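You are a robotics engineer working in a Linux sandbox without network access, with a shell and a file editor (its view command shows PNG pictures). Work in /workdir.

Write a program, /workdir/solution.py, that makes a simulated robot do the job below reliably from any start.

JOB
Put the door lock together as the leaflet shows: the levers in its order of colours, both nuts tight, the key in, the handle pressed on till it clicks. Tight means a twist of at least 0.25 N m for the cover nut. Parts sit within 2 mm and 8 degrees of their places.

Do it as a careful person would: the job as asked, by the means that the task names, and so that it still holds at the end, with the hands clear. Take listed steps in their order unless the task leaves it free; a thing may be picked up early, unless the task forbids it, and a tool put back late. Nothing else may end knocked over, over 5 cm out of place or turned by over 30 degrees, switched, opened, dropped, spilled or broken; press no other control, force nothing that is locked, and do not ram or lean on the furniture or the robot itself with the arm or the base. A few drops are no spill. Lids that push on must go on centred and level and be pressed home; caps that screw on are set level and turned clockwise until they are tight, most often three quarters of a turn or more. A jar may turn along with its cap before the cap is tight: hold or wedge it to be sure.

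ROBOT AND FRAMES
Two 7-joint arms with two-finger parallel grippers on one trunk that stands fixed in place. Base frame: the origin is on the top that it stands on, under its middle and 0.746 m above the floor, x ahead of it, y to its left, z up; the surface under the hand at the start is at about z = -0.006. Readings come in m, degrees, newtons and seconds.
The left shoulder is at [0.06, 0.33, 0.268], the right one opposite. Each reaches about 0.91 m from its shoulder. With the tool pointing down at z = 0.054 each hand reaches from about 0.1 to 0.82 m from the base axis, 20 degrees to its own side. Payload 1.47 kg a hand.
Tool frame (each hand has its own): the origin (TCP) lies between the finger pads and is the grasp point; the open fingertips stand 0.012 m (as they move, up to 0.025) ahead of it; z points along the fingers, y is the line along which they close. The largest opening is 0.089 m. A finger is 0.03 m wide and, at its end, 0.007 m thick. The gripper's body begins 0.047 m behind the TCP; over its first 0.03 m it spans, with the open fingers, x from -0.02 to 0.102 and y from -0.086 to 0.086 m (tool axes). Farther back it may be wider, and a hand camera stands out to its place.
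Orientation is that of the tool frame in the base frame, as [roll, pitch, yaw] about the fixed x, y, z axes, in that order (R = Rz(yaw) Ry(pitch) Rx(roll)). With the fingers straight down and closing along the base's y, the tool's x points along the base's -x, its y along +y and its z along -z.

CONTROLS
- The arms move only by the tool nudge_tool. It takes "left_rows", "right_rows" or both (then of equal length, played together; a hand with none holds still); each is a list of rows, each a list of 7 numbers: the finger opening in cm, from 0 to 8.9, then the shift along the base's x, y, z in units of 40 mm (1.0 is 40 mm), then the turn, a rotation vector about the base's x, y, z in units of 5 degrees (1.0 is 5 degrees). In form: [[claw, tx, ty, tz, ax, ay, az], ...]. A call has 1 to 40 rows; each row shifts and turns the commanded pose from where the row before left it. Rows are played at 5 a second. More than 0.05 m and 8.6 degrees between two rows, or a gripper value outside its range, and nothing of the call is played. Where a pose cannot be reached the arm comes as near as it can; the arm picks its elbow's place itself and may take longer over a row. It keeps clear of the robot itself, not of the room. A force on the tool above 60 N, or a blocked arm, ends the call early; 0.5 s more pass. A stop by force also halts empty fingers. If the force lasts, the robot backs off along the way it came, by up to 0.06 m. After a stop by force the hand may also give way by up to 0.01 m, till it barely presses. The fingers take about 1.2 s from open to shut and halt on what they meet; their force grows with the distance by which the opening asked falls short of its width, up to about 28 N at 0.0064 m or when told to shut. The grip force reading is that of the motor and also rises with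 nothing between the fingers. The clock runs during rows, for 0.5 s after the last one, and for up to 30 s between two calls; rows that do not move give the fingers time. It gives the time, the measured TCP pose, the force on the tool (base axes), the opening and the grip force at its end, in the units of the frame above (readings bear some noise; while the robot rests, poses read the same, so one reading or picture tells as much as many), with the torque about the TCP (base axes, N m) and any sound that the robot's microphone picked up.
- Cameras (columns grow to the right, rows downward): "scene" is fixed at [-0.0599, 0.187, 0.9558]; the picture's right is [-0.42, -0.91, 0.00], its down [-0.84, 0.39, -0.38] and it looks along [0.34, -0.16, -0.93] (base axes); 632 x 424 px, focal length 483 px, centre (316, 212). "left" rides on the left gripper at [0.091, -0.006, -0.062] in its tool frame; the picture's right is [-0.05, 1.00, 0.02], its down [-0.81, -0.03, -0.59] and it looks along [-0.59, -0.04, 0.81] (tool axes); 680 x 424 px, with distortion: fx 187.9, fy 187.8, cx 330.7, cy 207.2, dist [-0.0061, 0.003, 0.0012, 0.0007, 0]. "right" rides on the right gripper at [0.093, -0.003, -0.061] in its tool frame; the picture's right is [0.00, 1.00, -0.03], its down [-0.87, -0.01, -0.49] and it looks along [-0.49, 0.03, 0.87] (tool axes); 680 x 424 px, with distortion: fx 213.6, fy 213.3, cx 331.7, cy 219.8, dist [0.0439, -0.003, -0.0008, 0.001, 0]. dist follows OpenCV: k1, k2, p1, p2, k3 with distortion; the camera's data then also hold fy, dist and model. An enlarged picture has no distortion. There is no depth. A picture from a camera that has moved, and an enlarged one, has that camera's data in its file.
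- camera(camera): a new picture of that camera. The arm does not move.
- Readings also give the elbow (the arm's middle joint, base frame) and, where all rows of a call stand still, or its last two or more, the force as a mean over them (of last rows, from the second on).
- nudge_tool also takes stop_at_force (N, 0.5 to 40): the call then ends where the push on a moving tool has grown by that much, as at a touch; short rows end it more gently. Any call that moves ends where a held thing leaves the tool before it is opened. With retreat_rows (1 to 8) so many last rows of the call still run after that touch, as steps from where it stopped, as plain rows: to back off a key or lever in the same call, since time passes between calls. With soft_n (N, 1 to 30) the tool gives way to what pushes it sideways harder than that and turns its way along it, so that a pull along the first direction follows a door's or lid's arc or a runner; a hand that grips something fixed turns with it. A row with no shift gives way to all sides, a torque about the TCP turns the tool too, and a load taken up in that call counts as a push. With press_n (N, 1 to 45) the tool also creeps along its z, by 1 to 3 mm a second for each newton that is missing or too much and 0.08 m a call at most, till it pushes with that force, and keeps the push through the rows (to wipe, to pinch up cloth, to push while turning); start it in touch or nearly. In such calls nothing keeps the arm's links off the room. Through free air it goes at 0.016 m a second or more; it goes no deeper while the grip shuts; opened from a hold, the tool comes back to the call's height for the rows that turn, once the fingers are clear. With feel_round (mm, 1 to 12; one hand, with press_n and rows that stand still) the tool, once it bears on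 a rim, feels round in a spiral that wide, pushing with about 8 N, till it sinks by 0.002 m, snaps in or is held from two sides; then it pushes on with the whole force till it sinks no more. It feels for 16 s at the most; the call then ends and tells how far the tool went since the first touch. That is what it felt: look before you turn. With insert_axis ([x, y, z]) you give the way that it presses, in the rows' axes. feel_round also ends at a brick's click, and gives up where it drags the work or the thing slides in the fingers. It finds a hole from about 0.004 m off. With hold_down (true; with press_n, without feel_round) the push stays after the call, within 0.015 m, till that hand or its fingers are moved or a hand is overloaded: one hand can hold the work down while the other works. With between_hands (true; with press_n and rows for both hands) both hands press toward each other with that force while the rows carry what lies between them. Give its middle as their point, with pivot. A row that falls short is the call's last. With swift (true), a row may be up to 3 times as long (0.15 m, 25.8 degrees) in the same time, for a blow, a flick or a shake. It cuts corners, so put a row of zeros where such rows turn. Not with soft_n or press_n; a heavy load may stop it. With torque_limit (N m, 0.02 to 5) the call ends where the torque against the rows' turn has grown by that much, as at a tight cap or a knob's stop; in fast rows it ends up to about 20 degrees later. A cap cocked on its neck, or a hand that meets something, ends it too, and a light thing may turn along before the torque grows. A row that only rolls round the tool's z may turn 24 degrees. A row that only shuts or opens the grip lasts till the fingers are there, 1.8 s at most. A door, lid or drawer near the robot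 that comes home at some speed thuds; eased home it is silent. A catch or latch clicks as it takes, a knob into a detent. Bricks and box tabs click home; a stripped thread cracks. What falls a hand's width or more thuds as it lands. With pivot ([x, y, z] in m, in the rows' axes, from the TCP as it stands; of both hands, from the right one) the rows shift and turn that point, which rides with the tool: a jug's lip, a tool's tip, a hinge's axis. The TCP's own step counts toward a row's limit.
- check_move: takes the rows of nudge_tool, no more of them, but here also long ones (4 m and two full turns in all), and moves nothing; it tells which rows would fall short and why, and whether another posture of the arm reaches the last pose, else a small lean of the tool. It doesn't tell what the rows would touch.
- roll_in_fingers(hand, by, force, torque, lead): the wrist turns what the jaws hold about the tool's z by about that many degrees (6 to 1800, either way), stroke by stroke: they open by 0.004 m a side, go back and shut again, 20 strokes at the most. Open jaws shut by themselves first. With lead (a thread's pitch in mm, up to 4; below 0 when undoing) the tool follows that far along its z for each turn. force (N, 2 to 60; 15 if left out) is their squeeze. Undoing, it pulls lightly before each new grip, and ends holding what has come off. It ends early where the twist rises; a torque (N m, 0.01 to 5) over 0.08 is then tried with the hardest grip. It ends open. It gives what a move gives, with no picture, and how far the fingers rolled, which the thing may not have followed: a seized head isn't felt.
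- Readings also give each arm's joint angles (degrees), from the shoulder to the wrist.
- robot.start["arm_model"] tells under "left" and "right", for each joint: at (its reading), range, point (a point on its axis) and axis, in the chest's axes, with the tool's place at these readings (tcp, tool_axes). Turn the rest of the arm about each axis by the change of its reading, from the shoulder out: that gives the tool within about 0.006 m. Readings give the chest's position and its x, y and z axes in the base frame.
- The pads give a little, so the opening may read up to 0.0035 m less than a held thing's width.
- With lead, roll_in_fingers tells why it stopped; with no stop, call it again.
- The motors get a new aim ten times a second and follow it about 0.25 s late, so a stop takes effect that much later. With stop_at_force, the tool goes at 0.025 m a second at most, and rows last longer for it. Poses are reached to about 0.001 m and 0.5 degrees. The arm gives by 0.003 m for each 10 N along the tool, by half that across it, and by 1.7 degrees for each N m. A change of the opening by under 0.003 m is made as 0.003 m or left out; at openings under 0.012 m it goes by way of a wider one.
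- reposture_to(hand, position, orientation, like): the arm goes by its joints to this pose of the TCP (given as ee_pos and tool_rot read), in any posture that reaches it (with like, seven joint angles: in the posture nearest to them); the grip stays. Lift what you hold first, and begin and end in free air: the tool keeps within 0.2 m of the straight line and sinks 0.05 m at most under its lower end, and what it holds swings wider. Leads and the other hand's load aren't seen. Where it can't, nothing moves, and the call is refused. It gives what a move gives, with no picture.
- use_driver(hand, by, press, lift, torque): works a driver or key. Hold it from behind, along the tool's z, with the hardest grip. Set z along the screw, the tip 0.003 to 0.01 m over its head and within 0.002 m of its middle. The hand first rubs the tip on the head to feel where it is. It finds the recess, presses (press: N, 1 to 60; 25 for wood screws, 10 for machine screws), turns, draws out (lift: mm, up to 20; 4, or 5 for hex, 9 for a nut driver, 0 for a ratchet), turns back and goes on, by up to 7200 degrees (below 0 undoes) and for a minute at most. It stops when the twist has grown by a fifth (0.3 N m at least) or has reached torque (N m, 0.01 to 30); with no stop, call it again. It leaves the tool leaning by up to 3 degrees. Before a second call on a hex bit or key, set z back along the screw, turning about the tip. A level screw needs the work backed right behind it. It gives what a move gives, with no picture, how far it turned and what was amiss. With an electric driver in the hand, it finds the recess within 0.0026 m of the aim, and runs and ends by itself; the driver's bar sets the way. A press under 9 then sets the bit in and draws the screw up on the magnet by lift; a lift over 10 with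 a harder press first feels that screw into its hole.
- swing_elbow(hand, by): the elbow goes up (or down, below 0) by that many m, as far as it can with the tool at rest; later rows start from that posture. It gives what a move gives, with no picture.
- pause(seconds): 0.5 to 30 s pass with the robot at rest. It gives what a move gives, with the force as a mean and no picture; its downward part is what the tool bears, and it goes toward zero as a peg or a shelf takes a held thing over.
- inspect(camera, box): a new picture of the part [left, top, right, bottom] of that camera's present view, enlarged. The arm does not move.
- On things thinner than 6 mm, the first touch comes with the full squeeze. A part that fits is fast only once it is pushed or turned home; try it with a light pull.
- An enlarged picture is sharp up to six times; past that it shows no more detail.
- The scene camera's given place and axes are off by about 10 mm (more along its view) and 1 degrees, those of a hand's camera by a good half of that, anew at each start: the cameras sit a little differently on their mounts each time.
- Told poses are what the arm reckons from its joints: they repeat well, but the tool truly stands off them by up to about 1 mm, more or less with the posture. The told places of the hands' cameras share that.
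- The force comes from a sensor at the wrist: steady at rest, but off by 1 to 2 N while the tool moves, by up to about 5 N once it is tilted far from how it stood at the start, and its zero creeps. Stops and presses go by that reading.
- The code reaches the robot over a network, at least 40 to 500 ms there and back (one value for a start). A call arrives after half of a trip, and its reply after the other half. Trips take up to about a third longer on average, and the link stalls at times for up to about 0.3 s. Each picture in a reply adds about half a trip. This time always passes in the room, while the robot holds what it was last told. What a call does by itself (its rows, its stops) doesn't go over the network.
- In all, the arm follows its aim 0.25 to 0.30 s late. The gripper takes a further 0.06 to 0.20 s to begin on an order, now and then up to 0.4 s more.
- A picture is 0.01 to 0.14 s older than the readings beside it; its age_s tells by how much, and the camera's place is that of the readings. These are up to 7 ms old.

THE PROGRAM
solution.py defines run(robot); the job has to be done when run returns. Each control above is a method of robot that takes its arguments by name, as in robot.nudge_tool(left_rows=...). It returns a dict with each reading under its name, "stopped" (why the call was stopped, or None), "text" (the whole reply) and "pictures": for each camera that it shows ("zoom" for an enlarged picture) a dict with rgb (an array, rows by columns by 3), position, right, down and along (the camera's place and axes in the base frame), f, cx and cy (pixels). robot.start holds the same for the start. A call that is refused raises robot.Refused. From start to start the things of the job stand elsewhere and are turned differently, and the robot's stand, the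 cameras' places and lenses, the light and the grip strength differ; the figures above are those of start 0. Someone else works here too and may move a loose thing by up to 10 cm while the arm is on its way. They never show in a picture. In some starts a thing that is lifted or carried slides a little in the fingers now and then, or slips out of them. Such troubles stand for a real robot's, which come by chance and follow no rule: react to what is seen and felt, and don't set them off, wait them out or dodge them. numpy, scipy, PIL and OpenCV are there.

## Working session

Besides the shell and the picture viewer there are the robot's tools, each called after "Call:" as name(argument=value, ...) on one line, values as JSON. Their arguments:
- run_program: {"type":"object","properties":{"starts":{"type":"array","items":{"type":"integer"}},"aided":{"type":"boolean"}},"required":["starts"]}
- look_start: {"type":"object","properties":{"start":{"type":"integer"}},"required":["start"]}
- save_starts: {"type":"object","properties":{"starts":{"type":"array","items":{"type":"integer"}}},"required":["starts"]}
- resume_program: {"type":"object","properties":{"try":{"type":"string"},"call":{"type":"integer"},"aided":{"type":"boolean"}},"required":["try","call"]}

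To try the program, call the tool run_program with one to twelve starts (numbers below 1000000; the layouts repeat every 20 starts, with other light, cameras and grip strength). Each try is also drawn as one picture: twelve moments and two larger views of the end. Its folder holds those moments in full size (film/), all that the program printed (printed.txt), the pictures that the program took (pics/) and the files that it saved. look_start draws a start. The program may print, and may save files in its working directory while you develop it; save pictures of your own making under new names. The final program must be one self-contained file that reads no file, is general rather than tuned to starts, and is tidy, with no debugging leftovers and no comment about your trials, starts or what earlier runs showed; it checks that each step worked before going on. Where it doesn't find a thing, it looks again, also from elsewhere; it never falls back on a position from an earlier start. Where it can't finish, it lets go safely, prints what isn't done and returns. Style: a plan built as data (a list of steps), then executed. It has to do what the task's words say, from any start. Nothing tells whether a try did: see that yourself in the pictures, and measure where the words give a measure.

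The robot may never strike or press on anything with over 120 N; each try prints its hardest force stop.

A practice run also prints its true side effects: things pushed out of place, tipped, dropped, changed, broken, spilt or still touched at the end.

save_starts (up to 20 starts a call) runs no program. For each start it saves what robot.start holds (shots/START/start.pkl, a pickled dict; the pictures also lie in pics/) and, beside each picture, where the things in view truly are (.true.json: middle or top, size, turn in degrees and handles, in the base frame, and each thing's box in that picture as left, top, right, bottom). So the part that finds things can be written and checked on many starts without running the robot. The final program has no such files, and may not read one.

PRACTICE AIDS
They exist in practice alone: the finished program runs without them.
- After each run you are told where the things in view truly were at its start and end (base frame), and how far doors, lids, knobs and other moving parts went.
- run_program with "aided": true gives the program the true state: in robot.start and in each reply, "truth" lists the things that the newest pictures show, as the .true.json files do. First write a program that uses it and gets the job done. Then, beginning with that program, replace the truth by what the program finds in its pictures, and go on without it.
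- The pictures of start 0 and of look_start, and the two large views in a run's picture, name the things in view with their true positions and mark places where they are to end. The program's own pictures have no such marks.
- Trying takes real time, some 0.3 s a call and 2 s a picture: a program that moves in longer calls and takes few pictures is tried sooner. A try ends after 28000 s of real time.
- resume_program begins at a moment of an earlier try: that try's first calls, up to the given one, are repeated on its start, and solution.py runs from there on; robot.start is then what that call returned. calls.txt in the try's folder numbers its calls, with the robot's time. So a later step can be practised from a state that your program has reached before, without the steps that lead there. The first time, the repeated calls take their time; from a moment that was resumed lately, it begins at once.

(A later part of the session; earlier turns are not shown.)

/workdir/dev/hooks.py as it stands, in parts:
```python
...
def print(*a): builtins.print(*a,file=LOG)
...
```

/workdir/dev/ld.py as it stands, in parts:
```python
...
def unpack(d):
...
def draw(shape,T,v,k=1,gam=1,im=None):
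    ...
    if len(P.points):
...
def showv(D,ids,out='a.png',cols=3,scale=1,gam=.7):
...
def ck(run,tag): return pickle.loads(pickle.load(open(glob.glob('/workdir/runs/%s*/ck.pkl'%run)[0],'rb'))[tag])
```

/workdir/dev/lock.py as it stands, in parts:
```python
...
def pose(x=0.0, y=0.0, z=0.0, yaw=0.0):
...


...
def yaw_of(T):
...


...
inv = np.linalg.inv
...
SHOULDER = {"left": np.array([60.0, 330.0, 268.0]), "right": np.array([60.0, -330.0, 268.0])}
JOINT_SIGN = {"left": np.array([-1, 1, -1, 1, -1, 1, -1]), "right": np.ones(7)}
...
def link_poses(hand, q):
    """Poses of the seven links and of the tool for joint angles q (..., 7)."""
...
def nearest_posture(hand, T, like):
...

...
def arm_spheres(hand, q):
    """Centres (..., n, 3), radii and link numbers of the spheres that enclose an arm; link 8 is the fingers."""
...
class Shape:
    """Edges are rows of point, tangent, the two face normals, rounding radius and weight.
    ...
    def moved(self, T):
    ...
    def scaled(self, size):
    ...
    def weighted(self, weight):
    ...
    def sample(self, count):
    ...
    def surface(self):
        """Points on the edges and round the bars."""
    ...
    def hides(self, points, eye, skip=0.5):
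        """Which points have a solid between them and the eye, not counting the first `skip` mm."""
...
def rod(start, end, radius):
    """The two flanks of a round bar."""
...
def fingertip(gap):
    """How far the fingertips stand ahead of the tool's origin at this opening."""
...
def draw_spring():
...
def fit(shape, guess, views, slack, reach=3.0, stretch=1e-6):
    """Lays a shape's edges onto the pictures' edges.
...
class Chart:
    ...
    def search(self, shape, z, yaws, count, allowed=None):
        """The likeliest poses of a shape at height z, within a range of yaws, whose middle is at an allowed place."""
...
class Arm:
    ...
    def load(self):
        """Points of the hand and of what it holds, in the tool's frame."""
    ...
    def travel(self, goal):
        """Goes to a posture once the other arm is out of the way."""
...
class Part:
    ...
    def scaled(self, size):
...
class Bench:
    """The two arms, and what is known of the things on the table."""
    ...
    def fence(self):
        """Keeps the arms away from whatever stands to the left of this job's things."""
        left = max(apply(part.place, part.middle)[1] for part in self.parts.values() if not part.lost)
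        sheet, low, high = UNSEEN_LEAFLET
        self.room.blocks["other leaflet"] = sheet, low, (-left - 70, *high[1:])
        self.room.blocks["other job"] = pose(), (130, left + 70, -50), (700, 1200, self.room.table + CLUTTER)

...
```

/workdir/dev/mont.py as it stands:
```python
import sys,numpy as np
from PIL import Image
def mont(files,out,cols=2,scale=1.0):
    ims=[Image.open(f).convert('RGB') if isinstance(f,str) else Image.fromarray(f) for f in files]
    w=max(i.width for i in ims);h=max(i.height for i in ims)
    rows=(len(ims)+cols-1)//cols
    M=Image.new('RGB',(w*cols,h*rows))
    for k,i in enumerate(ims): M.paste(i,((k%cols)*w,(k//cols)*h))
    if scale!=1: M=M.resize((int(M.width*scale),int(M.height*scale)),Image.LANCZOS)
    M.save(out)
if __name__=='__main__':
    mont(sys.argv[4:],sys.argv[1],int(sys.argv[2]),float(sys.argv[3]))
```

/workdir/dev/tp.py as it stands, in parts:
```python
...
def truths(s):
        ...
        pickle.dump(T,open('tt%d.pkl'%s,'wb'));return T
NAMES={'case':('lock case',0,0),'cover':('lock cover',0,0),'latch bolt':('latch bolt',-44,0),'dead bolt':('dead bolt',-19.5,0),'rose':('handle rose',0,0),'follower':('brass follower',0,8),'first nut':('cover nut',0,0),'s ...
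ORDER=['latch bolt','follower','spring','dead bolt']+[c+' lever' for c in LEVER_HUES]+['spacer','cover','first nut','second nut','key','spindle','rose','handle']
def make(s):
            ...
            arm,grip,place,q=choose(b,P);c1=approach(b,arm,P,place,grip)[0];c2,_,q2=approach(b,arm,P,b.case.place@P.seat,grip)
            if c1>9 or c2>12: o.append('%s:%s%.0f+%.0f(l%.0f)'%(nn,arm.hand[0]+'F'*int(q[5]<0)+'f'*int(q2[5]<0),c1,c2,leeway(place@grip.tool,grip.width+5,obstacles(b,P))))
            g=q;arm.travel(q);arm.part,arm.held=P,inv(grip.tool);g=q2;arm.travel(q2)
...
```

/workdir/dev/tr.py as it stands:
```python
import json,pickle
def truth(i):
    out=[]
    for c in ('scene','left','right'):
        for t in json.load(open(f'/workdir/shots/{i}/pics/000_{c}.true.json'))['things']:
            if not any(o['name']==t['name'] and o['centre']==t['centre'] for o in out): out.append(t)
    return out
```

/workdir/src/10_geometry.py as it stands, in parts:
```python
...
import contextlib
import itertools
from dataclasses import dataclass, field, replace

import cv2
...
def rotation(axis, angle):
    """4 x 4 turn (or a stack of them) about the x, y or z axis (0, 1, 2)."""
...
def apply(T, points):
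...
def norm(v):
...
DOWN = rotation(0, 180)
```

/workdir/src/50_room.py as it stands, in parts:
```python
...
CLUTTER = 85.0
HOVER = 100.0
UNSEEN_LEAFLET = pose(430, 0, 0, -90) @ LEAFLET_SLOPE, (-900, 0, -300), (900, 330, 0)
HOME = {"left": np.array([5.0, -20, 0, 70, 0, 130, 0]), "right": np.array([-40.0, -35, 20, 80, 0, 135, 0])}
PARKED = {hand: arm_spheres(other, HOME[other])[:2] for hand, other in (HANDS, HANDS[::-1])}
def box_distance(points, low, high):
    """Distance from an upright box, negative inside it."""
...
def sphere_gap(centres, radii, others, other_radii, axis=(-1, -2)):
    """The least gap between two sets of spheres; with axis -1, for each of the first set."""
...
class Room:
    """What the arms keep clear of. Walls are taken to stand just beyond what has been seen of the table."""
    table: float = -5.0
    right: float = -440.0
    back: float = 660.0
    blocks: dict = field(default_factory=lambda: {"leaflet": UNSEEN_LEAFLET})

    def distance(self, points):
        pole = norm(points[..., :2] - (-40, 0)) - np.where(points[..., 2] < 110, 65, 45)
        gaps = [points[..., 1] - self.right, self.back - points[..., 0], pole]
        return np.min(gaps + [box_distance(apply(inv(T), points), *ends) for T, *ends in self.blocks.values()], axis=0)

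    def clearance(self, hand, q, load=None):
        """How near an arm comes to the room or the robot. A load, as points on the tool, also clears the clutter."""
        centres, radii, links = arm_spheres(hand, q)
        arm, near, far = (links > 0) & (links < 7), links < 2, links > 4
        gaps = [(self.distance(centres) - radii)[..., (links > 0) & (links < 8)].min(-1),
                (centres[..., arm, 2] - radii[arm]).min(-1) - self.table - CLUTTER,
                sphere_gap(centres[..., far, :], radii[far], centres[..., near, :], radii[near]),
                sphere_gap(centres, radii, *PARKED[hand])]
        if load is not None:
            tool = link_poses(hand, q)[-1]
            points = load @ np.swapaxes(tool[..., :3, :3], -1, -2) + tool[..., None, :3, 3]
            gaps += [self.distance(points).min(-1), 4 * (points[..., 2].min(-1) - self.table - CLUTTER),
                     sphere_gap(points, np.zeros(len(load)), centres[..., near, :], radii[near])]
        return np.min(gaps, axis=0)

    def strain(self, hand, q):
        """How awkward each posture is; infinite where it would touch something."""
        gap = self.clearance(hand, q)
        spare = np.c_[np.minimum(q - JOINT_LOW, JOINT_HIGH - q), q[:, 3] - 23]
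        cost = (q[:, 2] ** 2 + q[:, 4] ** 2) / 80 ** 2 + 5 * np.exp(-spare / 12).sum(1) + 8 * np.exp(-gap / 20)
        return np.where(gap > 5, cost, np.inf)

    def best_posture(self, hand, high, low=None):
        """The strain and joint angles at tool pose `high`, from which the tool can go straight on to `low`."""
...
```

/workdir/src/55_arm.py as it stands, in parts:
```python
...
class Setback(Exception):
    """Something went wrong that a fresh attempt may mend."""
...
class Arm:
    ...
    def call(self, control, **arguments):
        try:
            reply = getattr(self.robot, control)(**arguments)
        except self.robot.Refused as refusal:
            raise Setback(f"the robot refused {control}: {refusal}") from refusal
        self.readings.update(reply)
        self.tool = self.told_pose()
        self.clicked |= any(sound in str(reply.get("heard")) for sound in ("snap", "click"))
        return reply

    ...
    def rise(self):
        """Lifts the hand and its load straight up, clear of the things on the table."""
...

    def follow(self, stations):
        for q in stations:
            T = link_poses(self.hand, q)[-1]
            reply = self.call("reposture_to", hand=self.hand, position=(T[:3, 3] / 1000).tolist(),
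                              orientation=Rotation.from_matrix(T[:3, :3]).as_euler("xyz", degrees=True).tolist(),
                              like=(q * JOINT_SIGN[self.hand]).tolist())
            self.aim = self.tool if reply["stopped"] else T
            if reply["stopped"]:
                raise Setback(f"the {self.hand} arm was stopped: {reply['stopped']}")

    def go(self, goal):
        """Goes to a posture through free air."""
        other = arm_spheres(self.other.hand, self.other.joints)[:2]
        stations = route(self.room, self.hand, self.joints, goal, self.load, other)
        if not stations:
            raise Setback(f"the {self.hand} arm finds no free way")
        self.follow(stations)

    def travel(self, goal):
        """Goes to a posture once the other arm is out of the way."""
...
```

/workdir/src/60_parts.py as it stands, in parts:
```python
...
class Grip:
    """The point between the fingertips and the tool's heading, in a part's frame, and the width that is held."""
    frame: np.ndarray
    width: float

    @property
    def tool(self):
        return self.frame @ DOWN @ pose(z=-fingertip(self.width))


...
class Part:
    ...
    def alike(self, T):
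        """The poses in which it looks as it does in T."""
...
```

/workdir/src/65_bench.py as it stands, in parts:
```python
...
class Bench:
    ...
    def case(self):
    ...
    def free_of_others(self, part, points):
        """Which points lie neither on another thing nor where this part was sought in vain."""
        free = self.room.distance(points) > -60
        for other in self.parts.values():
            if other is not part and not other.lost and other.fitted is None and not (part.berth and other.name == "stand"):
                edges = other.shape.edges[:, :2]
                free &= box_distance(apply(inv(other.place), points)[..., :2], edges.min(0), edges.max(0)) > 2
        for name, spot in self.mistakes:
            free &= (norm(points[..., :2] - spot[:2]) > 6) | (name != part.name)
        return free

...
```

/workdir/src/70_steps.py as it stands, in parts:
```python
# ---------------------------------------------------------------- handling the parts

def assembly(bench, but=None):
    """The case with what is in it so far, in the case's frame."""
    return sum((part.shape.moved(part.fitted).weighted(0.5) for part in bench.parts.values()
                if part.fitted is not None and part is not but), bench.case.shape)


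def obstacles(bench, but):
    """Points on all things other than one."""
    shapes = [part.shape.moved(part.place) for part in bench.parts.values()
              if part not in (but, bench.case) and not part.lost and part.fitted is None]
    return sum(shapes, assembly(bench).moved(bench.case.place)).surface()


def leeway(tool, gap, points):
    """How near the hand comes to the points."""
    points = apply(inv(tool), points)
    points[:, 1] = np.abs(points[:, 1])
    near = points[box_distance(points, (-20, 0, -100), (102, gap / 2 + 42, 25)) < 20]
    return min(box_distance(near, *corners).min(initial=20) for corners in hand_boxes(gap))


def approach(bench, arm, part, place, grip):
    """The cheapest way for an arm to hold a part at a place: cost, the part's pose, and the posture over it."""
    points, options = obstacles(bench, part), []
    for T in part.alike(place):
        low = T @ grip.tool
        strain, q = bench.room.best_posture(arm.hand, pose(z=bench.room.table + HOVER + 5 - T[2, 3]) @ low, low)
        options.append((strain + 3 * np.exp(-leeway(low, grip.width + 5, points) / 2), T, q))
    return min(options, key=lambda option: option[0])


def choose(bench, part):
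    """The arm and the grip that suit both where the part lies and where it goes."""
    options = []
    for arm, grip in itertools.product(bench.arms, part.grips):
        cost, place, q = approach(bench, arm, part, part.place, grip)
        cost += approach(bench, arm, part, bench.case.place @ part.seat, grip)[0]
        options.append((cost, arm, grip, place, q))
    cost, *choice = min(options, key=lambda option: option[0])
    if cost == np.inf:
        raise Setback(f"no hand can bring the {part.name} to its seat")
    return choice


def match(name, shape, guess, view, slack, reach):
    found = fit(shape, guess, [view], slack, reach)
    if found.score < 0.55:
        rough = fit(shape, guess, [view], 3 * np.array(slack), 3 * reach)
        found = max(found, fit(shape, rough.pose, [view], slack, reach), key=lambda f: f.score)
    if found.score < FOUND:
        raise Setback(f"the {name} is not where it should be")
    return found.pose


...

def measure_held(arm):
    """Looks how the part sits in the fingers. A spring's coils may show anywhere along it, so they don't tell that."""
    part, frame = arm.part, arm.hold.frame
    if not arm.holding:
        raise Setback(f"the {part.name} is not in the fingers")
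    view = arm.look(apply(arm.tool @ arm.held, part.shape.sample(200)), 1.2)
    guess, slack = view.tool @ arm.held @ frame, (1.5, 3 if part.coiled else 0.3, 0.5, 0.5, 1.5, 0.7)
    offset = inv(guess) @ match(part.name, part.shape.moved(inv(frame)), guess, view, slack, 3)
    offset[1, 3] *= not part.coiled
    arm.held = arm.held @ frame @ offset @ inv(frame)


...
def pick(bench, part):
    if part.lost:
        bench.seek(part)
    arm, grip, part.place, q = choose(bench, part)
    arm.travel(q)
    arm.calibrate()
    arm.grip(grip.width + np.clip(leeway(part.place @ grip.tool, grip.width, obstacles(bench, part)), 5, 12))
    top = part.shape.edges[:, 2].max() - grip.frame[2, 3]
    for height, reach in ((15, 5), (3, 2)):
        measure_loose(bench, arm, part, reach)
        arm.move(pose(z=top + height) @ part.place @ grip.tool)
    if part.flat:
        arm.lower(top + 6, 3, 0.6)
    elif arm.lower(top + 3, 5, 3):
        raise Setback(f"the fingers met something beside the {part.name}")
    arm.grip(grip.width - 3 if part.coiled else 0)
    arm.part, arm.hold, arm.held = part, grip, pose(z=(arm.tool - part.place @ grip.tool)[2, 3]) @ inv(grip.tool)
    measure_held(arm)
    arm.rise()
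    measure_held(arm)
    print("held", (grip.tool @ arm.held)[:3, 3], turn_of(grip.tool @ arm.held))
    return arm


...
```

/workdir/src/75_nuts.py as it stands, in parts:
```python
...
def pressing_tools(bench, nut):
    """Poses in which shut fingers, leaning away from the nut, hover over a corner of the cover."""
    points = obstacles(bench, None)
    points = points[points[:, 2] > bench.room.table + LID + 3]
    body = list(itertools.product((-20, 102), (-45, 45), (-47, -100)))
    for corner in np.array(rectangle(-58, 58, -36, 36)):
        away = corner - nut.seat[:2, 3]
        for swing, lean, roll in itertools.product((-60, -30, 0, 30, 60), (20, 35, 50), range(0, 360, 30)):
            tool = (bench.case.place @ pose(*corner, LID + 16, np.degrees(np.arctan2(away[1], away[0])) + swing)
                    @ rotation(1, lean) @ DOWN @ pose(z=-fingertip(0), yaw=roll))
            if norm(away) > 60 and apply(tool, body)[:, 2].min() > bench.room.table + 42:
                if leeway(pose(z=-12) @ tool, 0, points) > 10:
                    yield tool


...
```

```bash
cd /workdir/dev && export OMP_NUM_THREADS=1 && cat > r3.py <<'E'
from tp import *
for s in range(20,40):
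    b=make(s);S=inv(b.parts['stand'].place);o=[]
    for n in('spring','handle','key','spindle'):
        if not b.parts[n].lost: T=S@b.parts[n].place;o.append('%s(%.0f,%.0f,%.0f)'%(n[:3],*T[:2,3],yaw_of(T)))
    print(s,'%.3f'%b.size,*o,'z %.0f'%(truths(s)['coil spring']['centre'][2]*1000-b.room.table) if 'coil spring' in truths(s) else '')
for s in range(40,44):
    b=ck('028_start%d'%s,'set_in dead bolt')['bench'];S=inv(b.parts['stand'].place);o=[]
    for n in('spring','handle','key','spindle'):
        T=S@b.parts[n].place;o.append('%s(%.0f,%.0f,%.0f)'%(n[:3],*T[:2,3],yaw_of(T)))
    print(s,*o)
D=load(28,42);print([(i,v['tag']) for i,v in enumerate(D['views'])][20:34])
showv(D,range(27,31),cols=2,scale=.8)
E
python3 r3.py; grep -h -E "cand (spring|handle)" ../runs/028*/log.txt
```

```text
20 0.986 spr(58,-19,-180) han(44,37,2) key(-15,-18,-10) spi(-67,-18,-104) z 26
21 1.007 spr(40,3,179) han(60,30,-0) key(-15,-18,-5) spi(-68,-18,-103) z 27
22 1.007 spr(48,-19,0) han(60,30,0) key(-15,-18,0) spi(-68,-18,178) z 27
23 1.007 spr(42,-34,176) han(60,30,0) key(-15,-18,-0) spi(-68,-18,77) z 27
24 1.021 spr(34,-34,172) han(60,30,0) key(-15,-18,1) spi(-68,-18,-1) z 28
25 0.986 spr(40,-0,-168) han(60,30,-0) key(-15,-18,1) spi(-67,-18,-76) z 26
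26 0.979 spr(36,-35,175) han(77,8,-15) key(-15,-18,-0) spi(-67,-18,103) z 27
27 1.000 spr(48,-19,180) han(60,30,0) key(-15,-18,-0) spi(-68,-18,167) z 27
28 1.034 spr(50,-17,-179) han(60,30,-0) key(-15,-18,-4) spi(-70,-18,-102) z 28
29 0.993 spr(66,-34,11) han(60,30,0) key(-15,-18,-14) spi(-68,-18,76) z 27
30 1.028 spr(67,-21,171) han(60,30,0) key(-15,-18,-1) spi(-69,-18,166) z 27
31 0.979 spr(64,-32,-160) han(60,30,0) key(-15,-18,1) spi(-68,-18,-94) z 26
32 1.028 spr(49,-18,180) han(60,30,-0) key(-15,-18,-13) spi(-69,-18,-4) z 28
33 1.021 spr(49,-18,-174) han(60,30,-0) key(-15,-18,-0) spi(-69,-18,-103) z 27
34 0.986 spr(47,-18,176) han(60,30,-0) key(-15,-18,-0) spi(-68,-18,-76) z 26
35 0.986 spr(47,2,176) han(60,30,-0) key(-15,-18,-0) spi(-67,-18,-103) z 27
36 0.993 spr(48,-18,180) han(60,30,-0) key(-15,-18,-0) spi(-68,-18,-13) z 27
37 0.966 spr(40,-17,178) han(60,30,0) key(-15,-18,0) spi(-66,-18,96) z 25
38 1.000 spr(48,-18,179) han(60,30,0) key(-15,-18,0) spi(-68,-18,-178) z 26
39 1.000 spr(48,-19,180) han(60,30,0) key(-15,-18,-13) spi(-69,-18,77) z 27
40 spr(59,-18,-2) han(44,38,3) key(-14,-18,-9) spi(-67,-18,-12)
41 spr(40,3,177) han(54,43,-5) key(-15,-19,-5) spi(-68,-18,-12)
42 spr(48,-19,-3) han(63,37,0) key(-15,-19,-0) spi(-69,-18,-1)
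43 spr(40,-39,-4) han(67,9,-13) key(-15,-18,-0) spi(-68,-18,-12)
[(20, ''), (21, ''), (22, ''), (23, ''), (24, ''), (25, ''), (26, ''), (27, ''), (28, ''), (29, ''), (30, ''), (31, ''), (32, ''), (33, '')]
   cand handle 0.68(424,-270,-101) 0.53(427,-259,-101) 0.52(425,-266,-101) 0.48(423,-276,-101) 0.48(428,-253,-101)
   cand spring 0.53(367,-271,-107) 0.43(369,-265,-99) 0.42(367,-275,-94) 0.38(367,-281,-97) 0.36(364,-288,-102)
   cand handle 0.73(427,-310,-91) 0.49(428,-304,-91) 0.47(427,-317,-91) 0.46(428,-296,-91) 0.44(428,-287,-91)
   cand spring 0.47(386,-297,-88) 0.47(385,-301,-90) 0.43(386,-307,-87) 0.38(386,-310,-86) 0.37(387,-292,-83)
   cand handle 0.56(427,-732,-93) 0.56(427,-736,-93) 0.55(427,-741,-93) 0.53(428,-723,-93) 0.52(427,-743,-93)
   cand spring 0.57(373,-715,-96) 0.51(375,-709,-93) 0.50(373,-719,-93) 0.44(374,-704,-94) 0.41(374,-724,-91)
   cand handle 0.77(363,-326,-115) 0.58(364,-322,-115) 0.53(368,-315,-115) 0.53(360,-331,-115) 0.52(372,-308,-115)
   cand spring 0.54(324,-294,-110) 0.48(326,-288,-110) 0.47(324,-297,-108) 0.43(328,-290,-105) 0.39(329,-286,-103)
   cand spring 0.55(325,-291,-109) 0.49(326,-285,-107) 0.42(323,-304,-109) 0.41(327,-299,-108) 0.39(329,-277,-98)
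   cand spring 0.56(325,-291,-108) 0.52(326,-285,-107) 0.43(325,-299,-110) 0.43(322,-304,-109) 0.39(328,-277,-97)
```

View /workdir/dev/a.png

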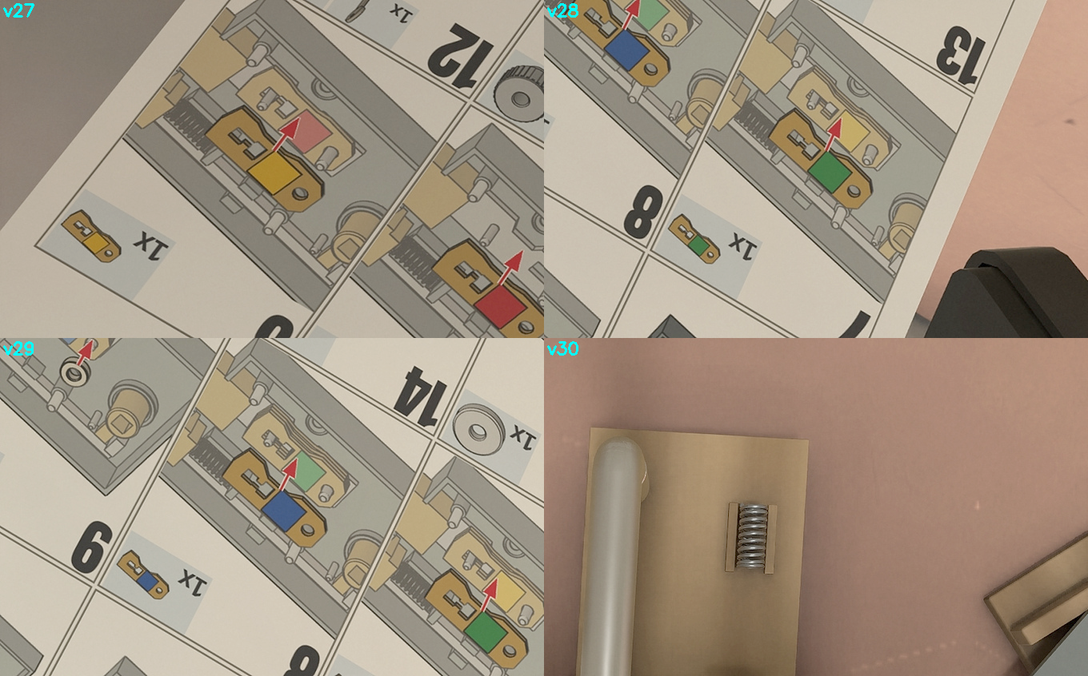

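```bash
cd /workdir/dev && export OMP_NUM_THREADS=1 && cat > r4.py <<'E'
from ld import *
ims=[]
def variants(size):
    base=draw_spring();env=rod((-12.5,0,0),(12.5,0,0),5.5);env=Shape(env.edges)
    return [s.scaled(size) for s in (base,base.weighted(.4)+env,base.weighted(.4)+env.weighted(2))]
for s in (40,41,42,43):
    D=load(28,s);b=ck('028_start%d'%s,'set_in spring')['bench']
    ids=[i for i,F in enumerate(D['fits']) if F['name']=='spring' and abs(F['args'][0][0][2]-.7)<.01]
    for i in ids[:3]:
        F=D['fits'][i];v=unpack(D['views'][F['views'][-1]]);print(s,i)
        for k,sh in enumerate(variants(b.size)):
            o=[]
            for dy in np.arange(-6,6.1,1):
                f=fit(sh,F['guess']@pose(0,dy),[v],(2,.05,.05,.1,.1,3),3);o.append(f)
            best=max(o,key=lambda f:f.score)
            print('  ',k,' '.join('%2.0f'%(100*f.score) for f in o),(inv(F['guess'])@best.pose)[:2,3])
        ims.append(draw(sh,best.pose,v,1,.7)[60:-60,140:-140])
mont(ims,'a.png',4,1)
E
python3 r4.py
```

```text
40 24
   0 40 42 47 50 53 55 53 49 45 42 36 32 31 [ 0.97 -1.  ]
   1 34 37 42 44 45 47 50 42 39 37 36 33 29 [-0.52  0.  ]
   2 30 34 38 40 40 43 47 38 35 33 36 31 27 [-0.52  0.01]
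40 25
   0 47 49 52 54 54 59 59 55 50 46 43 38 34 [ 1.38 -1.  ]
   1 40 42 44 45 49 51 53 48 42 39 38 33 31 [1.21 0.  ]
   2 35 38 37 39 41 46 50 46 38 35 35 32 30 [1.21 0.  ]
41 30
   0 37 41 44 48 52 56 58 61 54 46 41 38 33 [-1.65  1.  ]
   1 31 34 35 39 41 46 48 52 47 38 35 32 31 [-1.64  1.  ]
   2 27 30 31 34 35 40 43 44 44 37 32 28 30 [1.42 1.  ]
41 31
   0 43 46 51 56 58 61 65 65 61 53 47 42 38 [-0.03  1.  ]
   1 38 39 42 45 46 50 52 56 50 48 40 35 33 [0.01 1.  ]
   2 34 34 36 39 39 43 46 50 50 45 36 34 29 [0.07 0.99]
42 30
   0 34 40 43 47 50 54 54 56 52 45 42 37 32 [-1.04  1.  ]
   1 28 33 36 39 46 49 50 48 50 37 34 32 34 [-2.48  0.  ]
   2 25 30 29 34 40 45 45 42 51 36 29 28 37 [0.38 2.02]
42 31
   0 44 49 54 57 60 63 60 55 48 43 37 33 29 [-1.29 -1.  ]
   1 36 40 45 43 52 60 53 47 41 39 35 28 26 [-1.27 -1.  ]
   2 32 35 40 41 47 58 50 41 38 37 33 25 24 [-1.28 -1.01]
43 28
   0 34 37 42 42 47 51 52 50 43 39 35 31 28 [-1.3  0. ]
   1 29 31 31 33 41 42 47 43 39 35 32 29 28 [-1.32  0.  ]
   2 26 27 27 31 35 37 43 39 37 34 30 28 28 [-1.32  0.  ]
43 29
   0 33 33 34 34 34 32 32 30 25 18 14  9  8 [-1.11 -4.  ]
   1 30 31 31 33 33 32 32 30 26 21 18 13 11 [-1.27 -2.  ]
   2 28 30 31 33 33 32 32 32 28 23 21 16 15 [ 0.09 -3.  ]
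43 31
   0 34 33 34 34 32 34 32 26 24 19 13  9  8 [ 0.07 -1.  ]
   1 30 30 31 34 32 34 31 28 26 20 16 13 11 [ 0.09 -1.  ]
   2 29 29 30 34 32 35 31 31 27 22 19 15 15 [ 0.08 -1.  ]
```

View /workdir/dev/a.png

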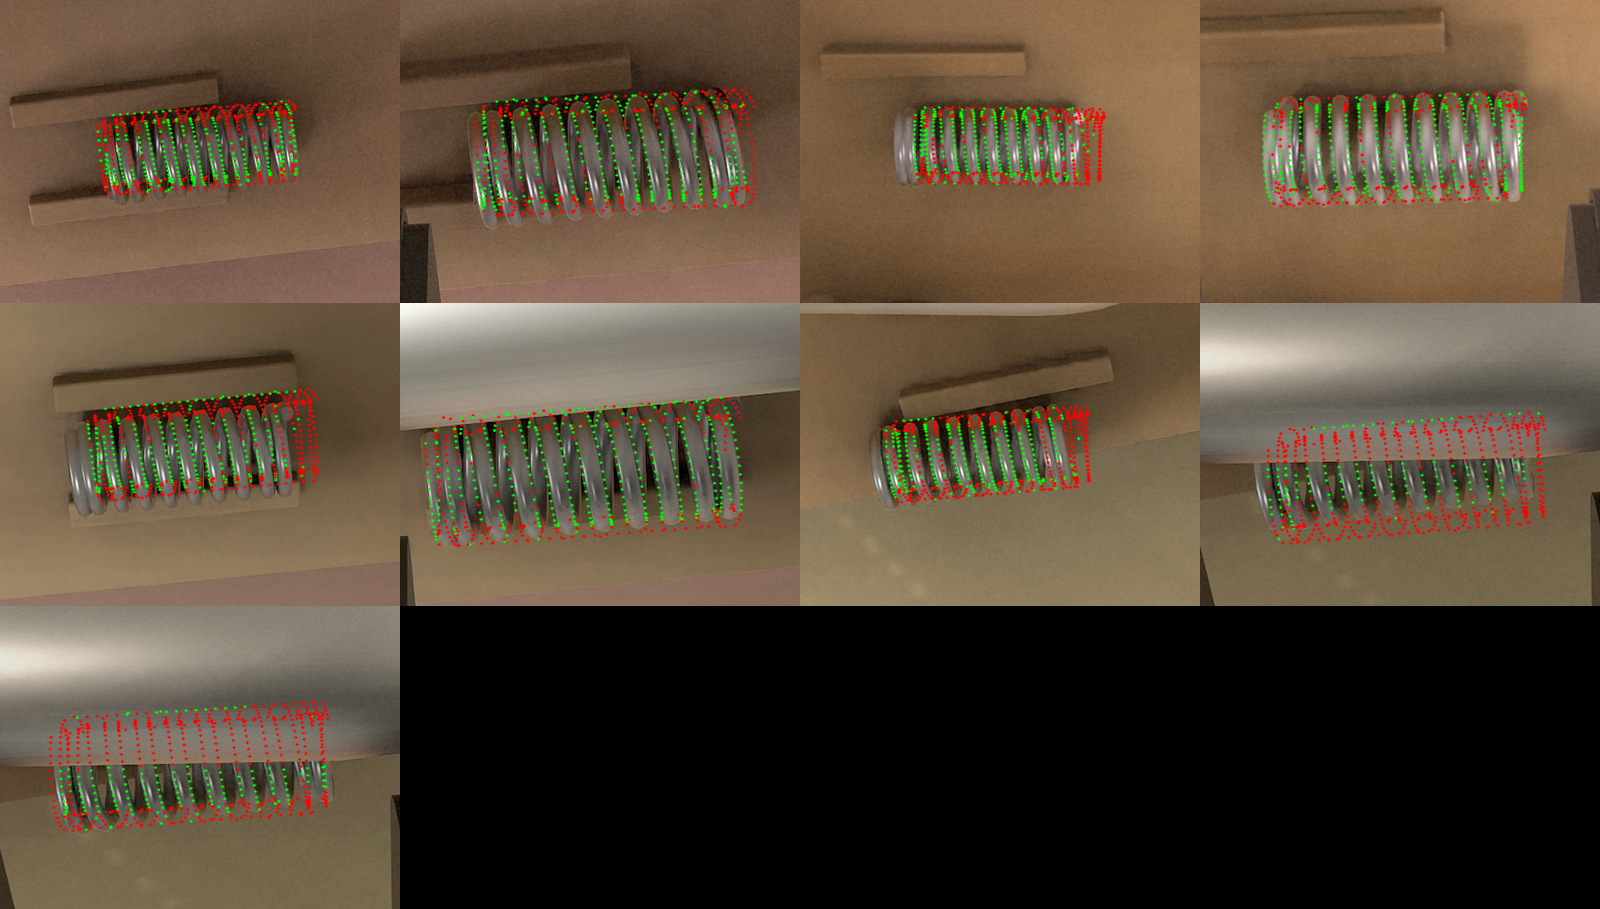

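```bash
cd /workdir && python3 - <<'E'
import re
def sub(f,a,b,n=1):
    s=open('src/'+f).read(); assert s.count(a)>=1,(f,a); open('src/'+f,'w').write(s.replace(a,b) if n==0 else s.replace(a,b,n))
f='50_room.py'
sub(f,'HOVER = 100.0\n','HOVER = 100.0\nBODY_MARGIN = 10.0\n')
sub(f,'''    blocks: dict = field(default_factory=lambda: {"leaflet": UNSEEN_LEAFLET})
''','''    blocks: dict = field(default_factory=lambda: {"leaflet": UNSEEN_LEAFLET})
    refused: list = field(default_factory=list)
''')
sub(f,'''radii[near]),
                sphere_gap(centres, radii, *PARKED[hand])]''','''radii[near]) - BODY_MARGIN,
                sphere_gap(centres, radii, *PARKED[hand]) - BODY_MARGIN]''')
sub(f,'''        return np.where(gap > 5''','''        cost += sum(50 * (norm(q - posture) < 30) for side, posture in self.refused if side == hand)
        return np.where(gap > 5''')
f='55_arm.py'
sub(f,'''any(sound in str(reply.get("heard")) for sound in ("snap", "click"))''','''bool(re.search("heard.*(snap|click)", reply["text"]))''')
s=open('src/'+f).read();a=s.index('    def follow(');b=s.index('    def go(')
open('src/'+f,'w').write(s[:a]+'''    def follow(self, stations):
        """Turns the joints evenly from one posture to the next; a long stretch that is refused is halved."""
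        for q in stations:
            T = link_poses(self.hand, q)[-1]
            try:
                reply = self.call("reposture_to", hand=self.hand, position=(T[:3, 3] / 1000).tolist(),
                                  orientation=Rotation.from_matrix(T[:3, :3]).as_euler("xyz", degrees=True).tolist(),
                                  like=(q * JOINT_SIGN[self.hand]).tolist())
            except Setback:
                if norm(q - self.joints) < 40:
                    self.room.refused.append((self.hand, q))
                    raise
                self.follow([(self.joints + q) / 2, q])
                continue
            self.aim = self.tool if reply["stopped"] else T
            if reply["stopped"]:
                raise Setback(f"the {self.hand} arm was stopped: {reply['stopped']}")

'''+s[b:])
sub('10_geometry.py','import itertools\n','import itertools\nimport re\n')
f='60_parts.py'
sub(f,'''in a part's frame, and the width that is held."""
    frame: np.ndarray
    width: float
''','''in a part's frame, and the width that is held.

    A tool that leans, toward its camera if by more than zero, holds the part with the fingers' lower corners.
    """
    frame: np.ndarray
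    width: float
    lean: float = 0.0
''')
sub(f,'''        return self.frame @ DOWN @ pose(z=-fingertip(self.width))''','''        side = np.sign(self.lean)
        leaning = pose(2 * side, 0, 4) @ rotation(1, self.lean) @ pose(-11.85 * side, 0, -4)
        return self.frame @ leaning @ DOWN @ pose(z=-fingertip(self.width))''')
f='65_bench.py'
sub(f,'''        free = self.room.distance(points) > -60
''','''        sheet, *corners = self.room.blocks["leaflet"]
        free = (self.room.distance(points) > -60) & (box_distance(apply(inv(sheet), points), *corners) > 6)
''')
f='70_steps.py'
s=open('src/'+f).read();a=s.index('def obstacles(');b=s.index('def leeway(')
s=s[:a]+'''def surroundings(bench, but=None):
    """All things other than one."""
    shapes = [part.shape.moved(part.place) for part in bench.parts.values()
              if part not in (but, bench.case) and not part.lost and part.fitted is None]
    return sum(shapes, assembly(bench, but).moved(bench.case.place))


'''+s[b:]
a=s.index('def approach(');b=s.index('def match(')
s=s[:a]+'''def approach(bench, arm, part, place, grip):
    """The cheapest way for an arm to hold a part at a place: cost, the part's pose, and the posture over it."""
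    things = surroundings(bench, part)
    points, options = things.surface(), []
    for T in part.alike(place):
        low = T @ grip.tool
        cost, q = bench.room.best_posture(arm.hand, pose(z=bench.room.table + HOVER + 5 - T[2, 3]) @ low, low)
        if cost < np.inf:
            cost += 3 * np.exp(-leeway(low, grip.width + 5, points) / 2)
            cost += 10 * things.hides(apply(T, part.shape.sample(20)), (low @ arm.mount)[:3, 3], 20).mean()
        options.append((cost, T, q))
    return min(options, key=lambda option: option[0])


def choose(bench, part):
    """The arm and the grip that suit both where the part lies and where it goes; the tool leans only if it must."""
    best = np.inf,
    for (lean, penalty), arm, upright in itertools.product(LEANS.items(), bench.arms, part.grips):
        grip = replace(upright, lean=lean)
        if penalty < best[0]:
            cost, place, q = approach(bench, arm, part, part.place, grip)
            if penalty + cost < best[0]:
                cost += penalty + approach(bench, arm, part, bench.case.place @ part.seat, grip)[0]
                best = min(best, (cost, arm, grip, place, q), key=lambda option: option[0])
    if best[0] == np.inf:
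        raise Setback(f"no hand can bring the {part.name} to its seat")
    return best[1:]


'''+s[b:]
s=s.replace('handling the parts\n\n','handling the parts\n\nLEANS = {0: 0, -20: 10, 15: 12, -40: 14}\n\n\n')
open('src/'+f,'w').write(s)
sub(f,'''    arm.grip(grip.width + np.clip(leeway(part.place @ grip.tool, grip.width, obstacles(bench, part)), 5, 12))
''','''    points = surroundings(bench, part).surface()
    arm.grip(max(grip.width + np.arange(5, 14, 2),
                 key=lambda gap: gap / 5 + min(leeway(part.place @ grip.tool, gap, points), 3)))
''')
sub(f,'''    measure_held(arm)
    arm.rise()''','''    if not arm.holding:
        raise Setback(f"the fingers missed the {part.name}")
    arm.rise()''')
sub('75_nuts.py','obstacles(bench, None)','surroundings(bench).surface()')
E
./build.sh; cd dev; export OMP_NUM_THREADS=1; python3 - <<'E'
s=open('tp.py').read()
s=s.replace("if c1>9 or c2>12:","if c1>9 or c2>12 or grip.lean:").replace("obstacles(b,P)","surroundings(b,P).surface()").replace("arm.hand[0]+'F'","arm.hand[0]+('L%d '%grip.lean if grip.lean else '')+'F'")
open('tp.py','w').write(s)
E
(python3 tp.py $(seq 20 29) > o1.txt 2>&1 &  python3 tp.py $(seq 30 39) > o2.txt 2>&1; wait); cat o1.txt o2.txt
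```

```text
20 14s 61 moves sprg:l3+26(l0) spar:rL15 6+1(l20) covr:rF9+2(l20) sect:lF11+0(l20)
21 12s 46 moves sprg:l11+27(l-2)
22 11s 41 moves sprg:r2+28(l2)
23 10s 52 moves sprg:lL-20 2+17(l2)
24 12s 55 moves sprg:lL-20 1+18(l2)
25 11s 48 moves sprg:l10+25(l-2)
26 11s 61 moves sprg:lL-20 2+17(l2)
27 12s 78 moves sprg:r2+29(l1)
28 11s 67 moves sprg:rf2+34(l1)
29 11s 48 moves sprg:lL-20 2+18(l2)
30 12s 44 moves sprg:lL-20 3+20(l2)
31 11s 53 moves sprg:r3+25(l0)
32 11s 43 moves sprg:lL-20 1+18(l3)
33 12s 44 moves folr:NOHAND sprg:lL-20 2+18(l1)
34 12s 47 moves sprg:r5+25(l1)
35 11s 39 moves folr:NOHAND sprg:lL15 5+18(l-1)
36 12s 74 moves sprg:r2+29(l1)
37 11s 49 moves sprg:l4+23(l-0)
38 12s 50 moves folr:lL-40 8+4(l20) sprg:l2+26(l2)
39 11s 53 moves sprg:lL-20 3+17(l1)
```

```bash
cd /workdir/dev; export OMP_NUM_THREADS=1; cat > r5.py <<'E'
from tp import *
for s in (33,35,38):
    b=make(s);P=b.parts['follower'];print(s,P.place[:3,3],yaw_of(P.place),b.case.place[:3,3],yaw_of(b.case.place),b.room.blocks['other job'][1])
    for lean in LEANS:
      for arm in b.arms:
        print(lean,arm.hand,['%.0f+%.0f'%(approach(b,arm,P,P.place,g)[0],approach(b,arm,P,b.case.place@P.seat,g)[0]) for g in [replace(g,lean=lean) for g in P.grips]])
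for s in range(20,40):
    b=make(s)
    print(s,[(n,p.place[:2,3].round().tolist()) for n,p in b.parts.items() if not p.lost and (min(norm(apply(p.place,p.middle)[:2]-S[:2]) for S in SHOULDER.values())<150 or b.room.distance(apply(p.place,p.middle))<70)])
E
python3 r5.py
```

```text
33 [570.75 311.9   -8.  ] -171.0 [341. 101.  -8.] -80.0 (130, np.float64(428.0), -50)
0 left ['inf+1', 'inf+3', 'inf+3', 'inf+3']
0 right ['inf+1', 'inf+2', 'inf+3', 'inf+3']
-20 left ['inf+2', 'inf+2', 'inf+5', 'inf+4']
-20 right ['inf+1', 'inf+2', 'inf+3', 'inf+3']
15 left ['inf+6', 'inf+4', 'inf+3', 'inf+4']
15 right ['inf+6', 'inf+4', 'inf+3', 'inf+3']
-40 left ['inf+4', 'inf+2', 'inf+9', 'inf+5']
-40 right ['inf+2', 'inf+2', 'inf+6', 'inf+5']
35 [118.15 264.47  -8.  ] -79.0 [268. -41.  -8.] -99.0 (130, np.float64(442.0), -50)
0 left ['inf+1', 'inf+2', 'inf+3', 'inf+3']
0 right ['inf+2', 'inf+3', 'inf+3', 'inf+3']
-20 left ['inf+1', 'inf+2', 'inf+4', 'inf+4']
-20 right ['inf+2', 'inf+3', 'inf+4', 'inf+4']
15 left ['inf+6', 'inf+3', 'inf+4', 'inf+4']
15 right ['inf+7', 'inf+4', 'inf+5', 'inf+4']
-40 left ['inf+3', 'inf+2', 'inf+8', 'inf+5']
-40 right ['inf+2', 'inf+6', 'inf+6', 'inf+5']
38 [ 93.08 225.89  -1.  ] -82.0 [166.  61.  -1.] -94.0 (130, np.float64(445.0), -50)
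0 left ['inf+3', 'inf+4', 'inf+5', 'inf+5']
0 right ['inf+4', 'inf+2', 'inf+3', 'inf+3']
-20 left ['inf+5', 'inf+3', 'inf+6', 'inf+4']
-20 right ['inf+4', 'inf+2', 'inf+4', 'inf+3']
15 left ['12+6', 'inf+7', 'inf+4', 'inf+6']
15 right ['inf+7', 'inf+4', 'inf+3', 'inf+4']
-40 left ['inf+9', '8+4', 'inf+9', 'inf+6']
-40 right ['inf+5', 'inf+4', 'inf+8', 'inf+5']
20 [('follower', [429.0, 256.0]), ('second nut', [106.0, 223.0]), ('spacer', [153.0, 320.0])]
21 [('latch bolt', [460.0, -38.0]), ('second nut', [553.0, 122.0])]
22 [('dead bolt', [424.0, -488.0]), ('follower', [430.0, -263.0]), ('handle', [421.0, -727.0])]
23 [('dead bolt', [467.0, 23.0]), ('second nut', [499.0, 191.0])]
24 [('stand', [456.0, -206.0]), ('latch bolt', [528.0, 66.0]), ('dead bolt', [450.0, -13.0]), ('follower', [464.0, 201.0]), ('first nut', [179.0, 336.0]), ('second nut', [518.0, 269.0]), ('handle', [478.0, -269.0]), ('key', [440.0, -189.0]), ('spindle', [447.0, -136.0])]
25 [('dead bolt', [485.0, 73.0]), ('second nut', [449.0, 253.0])]
26 [('dead bolt', [457.0, 45.0]), ('follower', [487.0, 206.0]), ('spacer', [171.0, 298.0])]
27 []
28 [('latch bolt', [474.0, -278.0]), ('second nut', [483.0, -163.0])]
29 [('latch bolt', [479.0, -1.0]), ('first nut', [537.0, 158.0])]
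30 [('dead bolt', [451.0, 1.0]), ('follower', [113.0, 200.0]), ('second nut', [452.0, 130.0])]
31 [('dead bolt', [537.0, -280.0]), ('handle', [545.0, -549.0])]
32 [('dead bolt', [450.0, 117.0]), ('red lever', [166.0, 281.0]), ('follower', [169.0, 397.0])]
33 [('latch bolt', [454.0, 15.0]), ('dead bolt', [498.0, 4.0]), ('rose', [498.0, 259.0]), ('follower', [571.0, 312.0]), ('second nut', [482.0, 208.0])]
34 [('dead bolt', [463.0, -49.0])]
35 [('latch bolt', [446.0, -4.0]), ('follower', [118.0, 264.0]), ('second nut', [448.0, 292.0])]
36 [('cover', [77.0, -468.0]), ('dead bolt', [411.0, -255.0]), ('second nut', [416.0, -100.0])]
37 [('rose', [491.0, 266.0]), ('handle', [460.0, -263.0])]
38 [('blue lever', [172.0, 272.0]), ('follower', [93.0, 226.0])]
39 [('follower', [471.0, 201.0])]
```

```bash
cd /workdir && cat > solution.py <<'E'
import sys; sys.path.insert(0,'/workdir/dev')
import hooks
from lock import *
import re
hooks.STATE['verbose']=False
def run(robot):
    b=Bench(robot);L,R=b.arms
    def test(arm,base,az,lean,roll,z):
        ax=pose(*SHOULDER[base][:2],z,az)
        tool=lambda d: ax@pose(d)@rotation(1,lean)@pose(yaw=roll)@DOWN@pose(z=-fingertip(25))
        c,q=b.room.best_posture(arm.hand,tool(230))
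        if c==np.inf: return print('skip',arm.hand,base,az,lean,roll)
        try: arm.travel(q);arm.grip(25)
        except Setback as e: return print(e)
        r=robot.check_move(**{arm.hand+'_rows':[[2.5,*(-ax[:3,0]*5/40),0,0,0]]*36})
        t=r['text'].split('\n')[0];m=re.search(r'rows? (\d+)',t)
        if not m: return print(t[:300])
        d=230-5*int(m[1])
        for dd in np.arange(230,d-1,-5):
            try: q=nearest_posture(arm.hand,tool(dd),q)
            except ValueError: print('noik',dd);break
        c,rad,l=arm_spheres(arm.hand,q);c2,r2,l2=arm_spheres(base,q if base==arm.hand else arm.other.joints)
        g=sphere_gap(c,rad,c2[l2<2],r2[l2<2],-1)
        print(arm.hand,base,az,lean,roll,'d',d,{int(k):int(g[l==k].min()) for k in (4,5,7,8)},'i7',g[l==7].argmin(),q.round(),'|',t[:200])
    for lean,roll in ((0,0),(0,90),(0,180),(0,-90),(20,0),(35,90),(35,-90),(45,180),(30,180),(60,180)):
        test(R,'left',-60,lean,roll,130)
    for lean,roll in ((0,0),(0,90),(0,-90),(20,0),(35,90),(35,-90),(45,180),(30,180),(60,180)):
        test(L,'left',-40,lean,roll,130)
E
```

```text
(no output)
```

Call:
run_program(starts=[35], aided=true)

```text
start 35: the program ran to its end; ended at 94 s after 51 calls; force stops 0; side effects: none; picture: runs/030_start35/film.png
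truly, at the start (base frame, m): lock case middle [0.268, -0.041, 0.012], turned -99.0 degrees; red lock lever middle [0.245, 0.143, 0.009], turned -93.0 degrees; yellow lock lever middle [0.406, 0.144, 0.009], turned -89.0 degrees; green lock lever middle [0.301, 0.143, 0.009], turned -94.0 degrees; blue lock lever middle [0.353, 0.144, 0.009], turned -93.0 degrees; latch bolt middle [0.444, -0.048, 0.002], turned 87.0 degrees; dead bolt middle [0.365, -0.066, 0.002], turned 93.0 degrees; brass follower middle [0.126, 0.266, 0.004], turned -79.0 degrees; nylon spacer middle [0.268, 0.31, -0.005], turned -117.0 degrees; handle rose middle [0.354, 0.29, -0.004], turned -34.0 degrees; lock cover middle [0.282, -0.224, 0.014], turned 71.0 degrees; square spindle middle [0.405, -0.161, 0.024], turned 160.0 degrees; door key middle [0.399, -0.213, 0.032], turned -97.0 degrees; coil spring middle [0.412, -0.277, 0.019], turned 79.0 degrees; cover nut middle [0.386, 0.372, 0.002], turned 122.0 degrees; cover nut middle [0.448, 0.292, 0.002], turned 92.0 degrees
truly, at the end (base frame, m): lock case middle [0.268, -0.041, 0.012], turned -99.0 degrees; red lock lever middle [0.245, 0.143, 0.009], turned -93.0 degrees; yellow lock lever middle [0.406, 0.144, 0.009], turned -89.0 degrees; green lock lever middle [0.301, 0.143, 0.009], turned -94.0 degrees; blue lock lever middle [0.353, 0.144, 0.009], turned -93.0 degrees; latch bolt middle [0.444, -0.048, 0.002], turned 87.0 degrees; dead bolt middle [0.365, -0.066, 0.002], turned 93.0 degrees; brass follower middle [0.126, 0.266, 0.004], turned -79.0 degrees; nylon spacer middle [0.268, 0.31, -0.005], turned -117.0 degrees; handle rose middle [0.354, 0.29, -0.004], turned -34.0 degrees; lock cover middle [0.282, -0.224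, 0.014], turned 71.0 degrees; square spindle middle [0.405, -0.161, 0.024], turned 160.0 degrees; door key middle [0.399, -0.213, 0.032], turned -97.0 degrees; coil spring middle [0.412, -0.277, 0.019], turned 79.0 degrees; cover nut middle [0.386, 0.372, 0.002], turned 122.0 degrees; cover nut middle [0.448, 0.292, 0.002], turned 92.0 degrees
```

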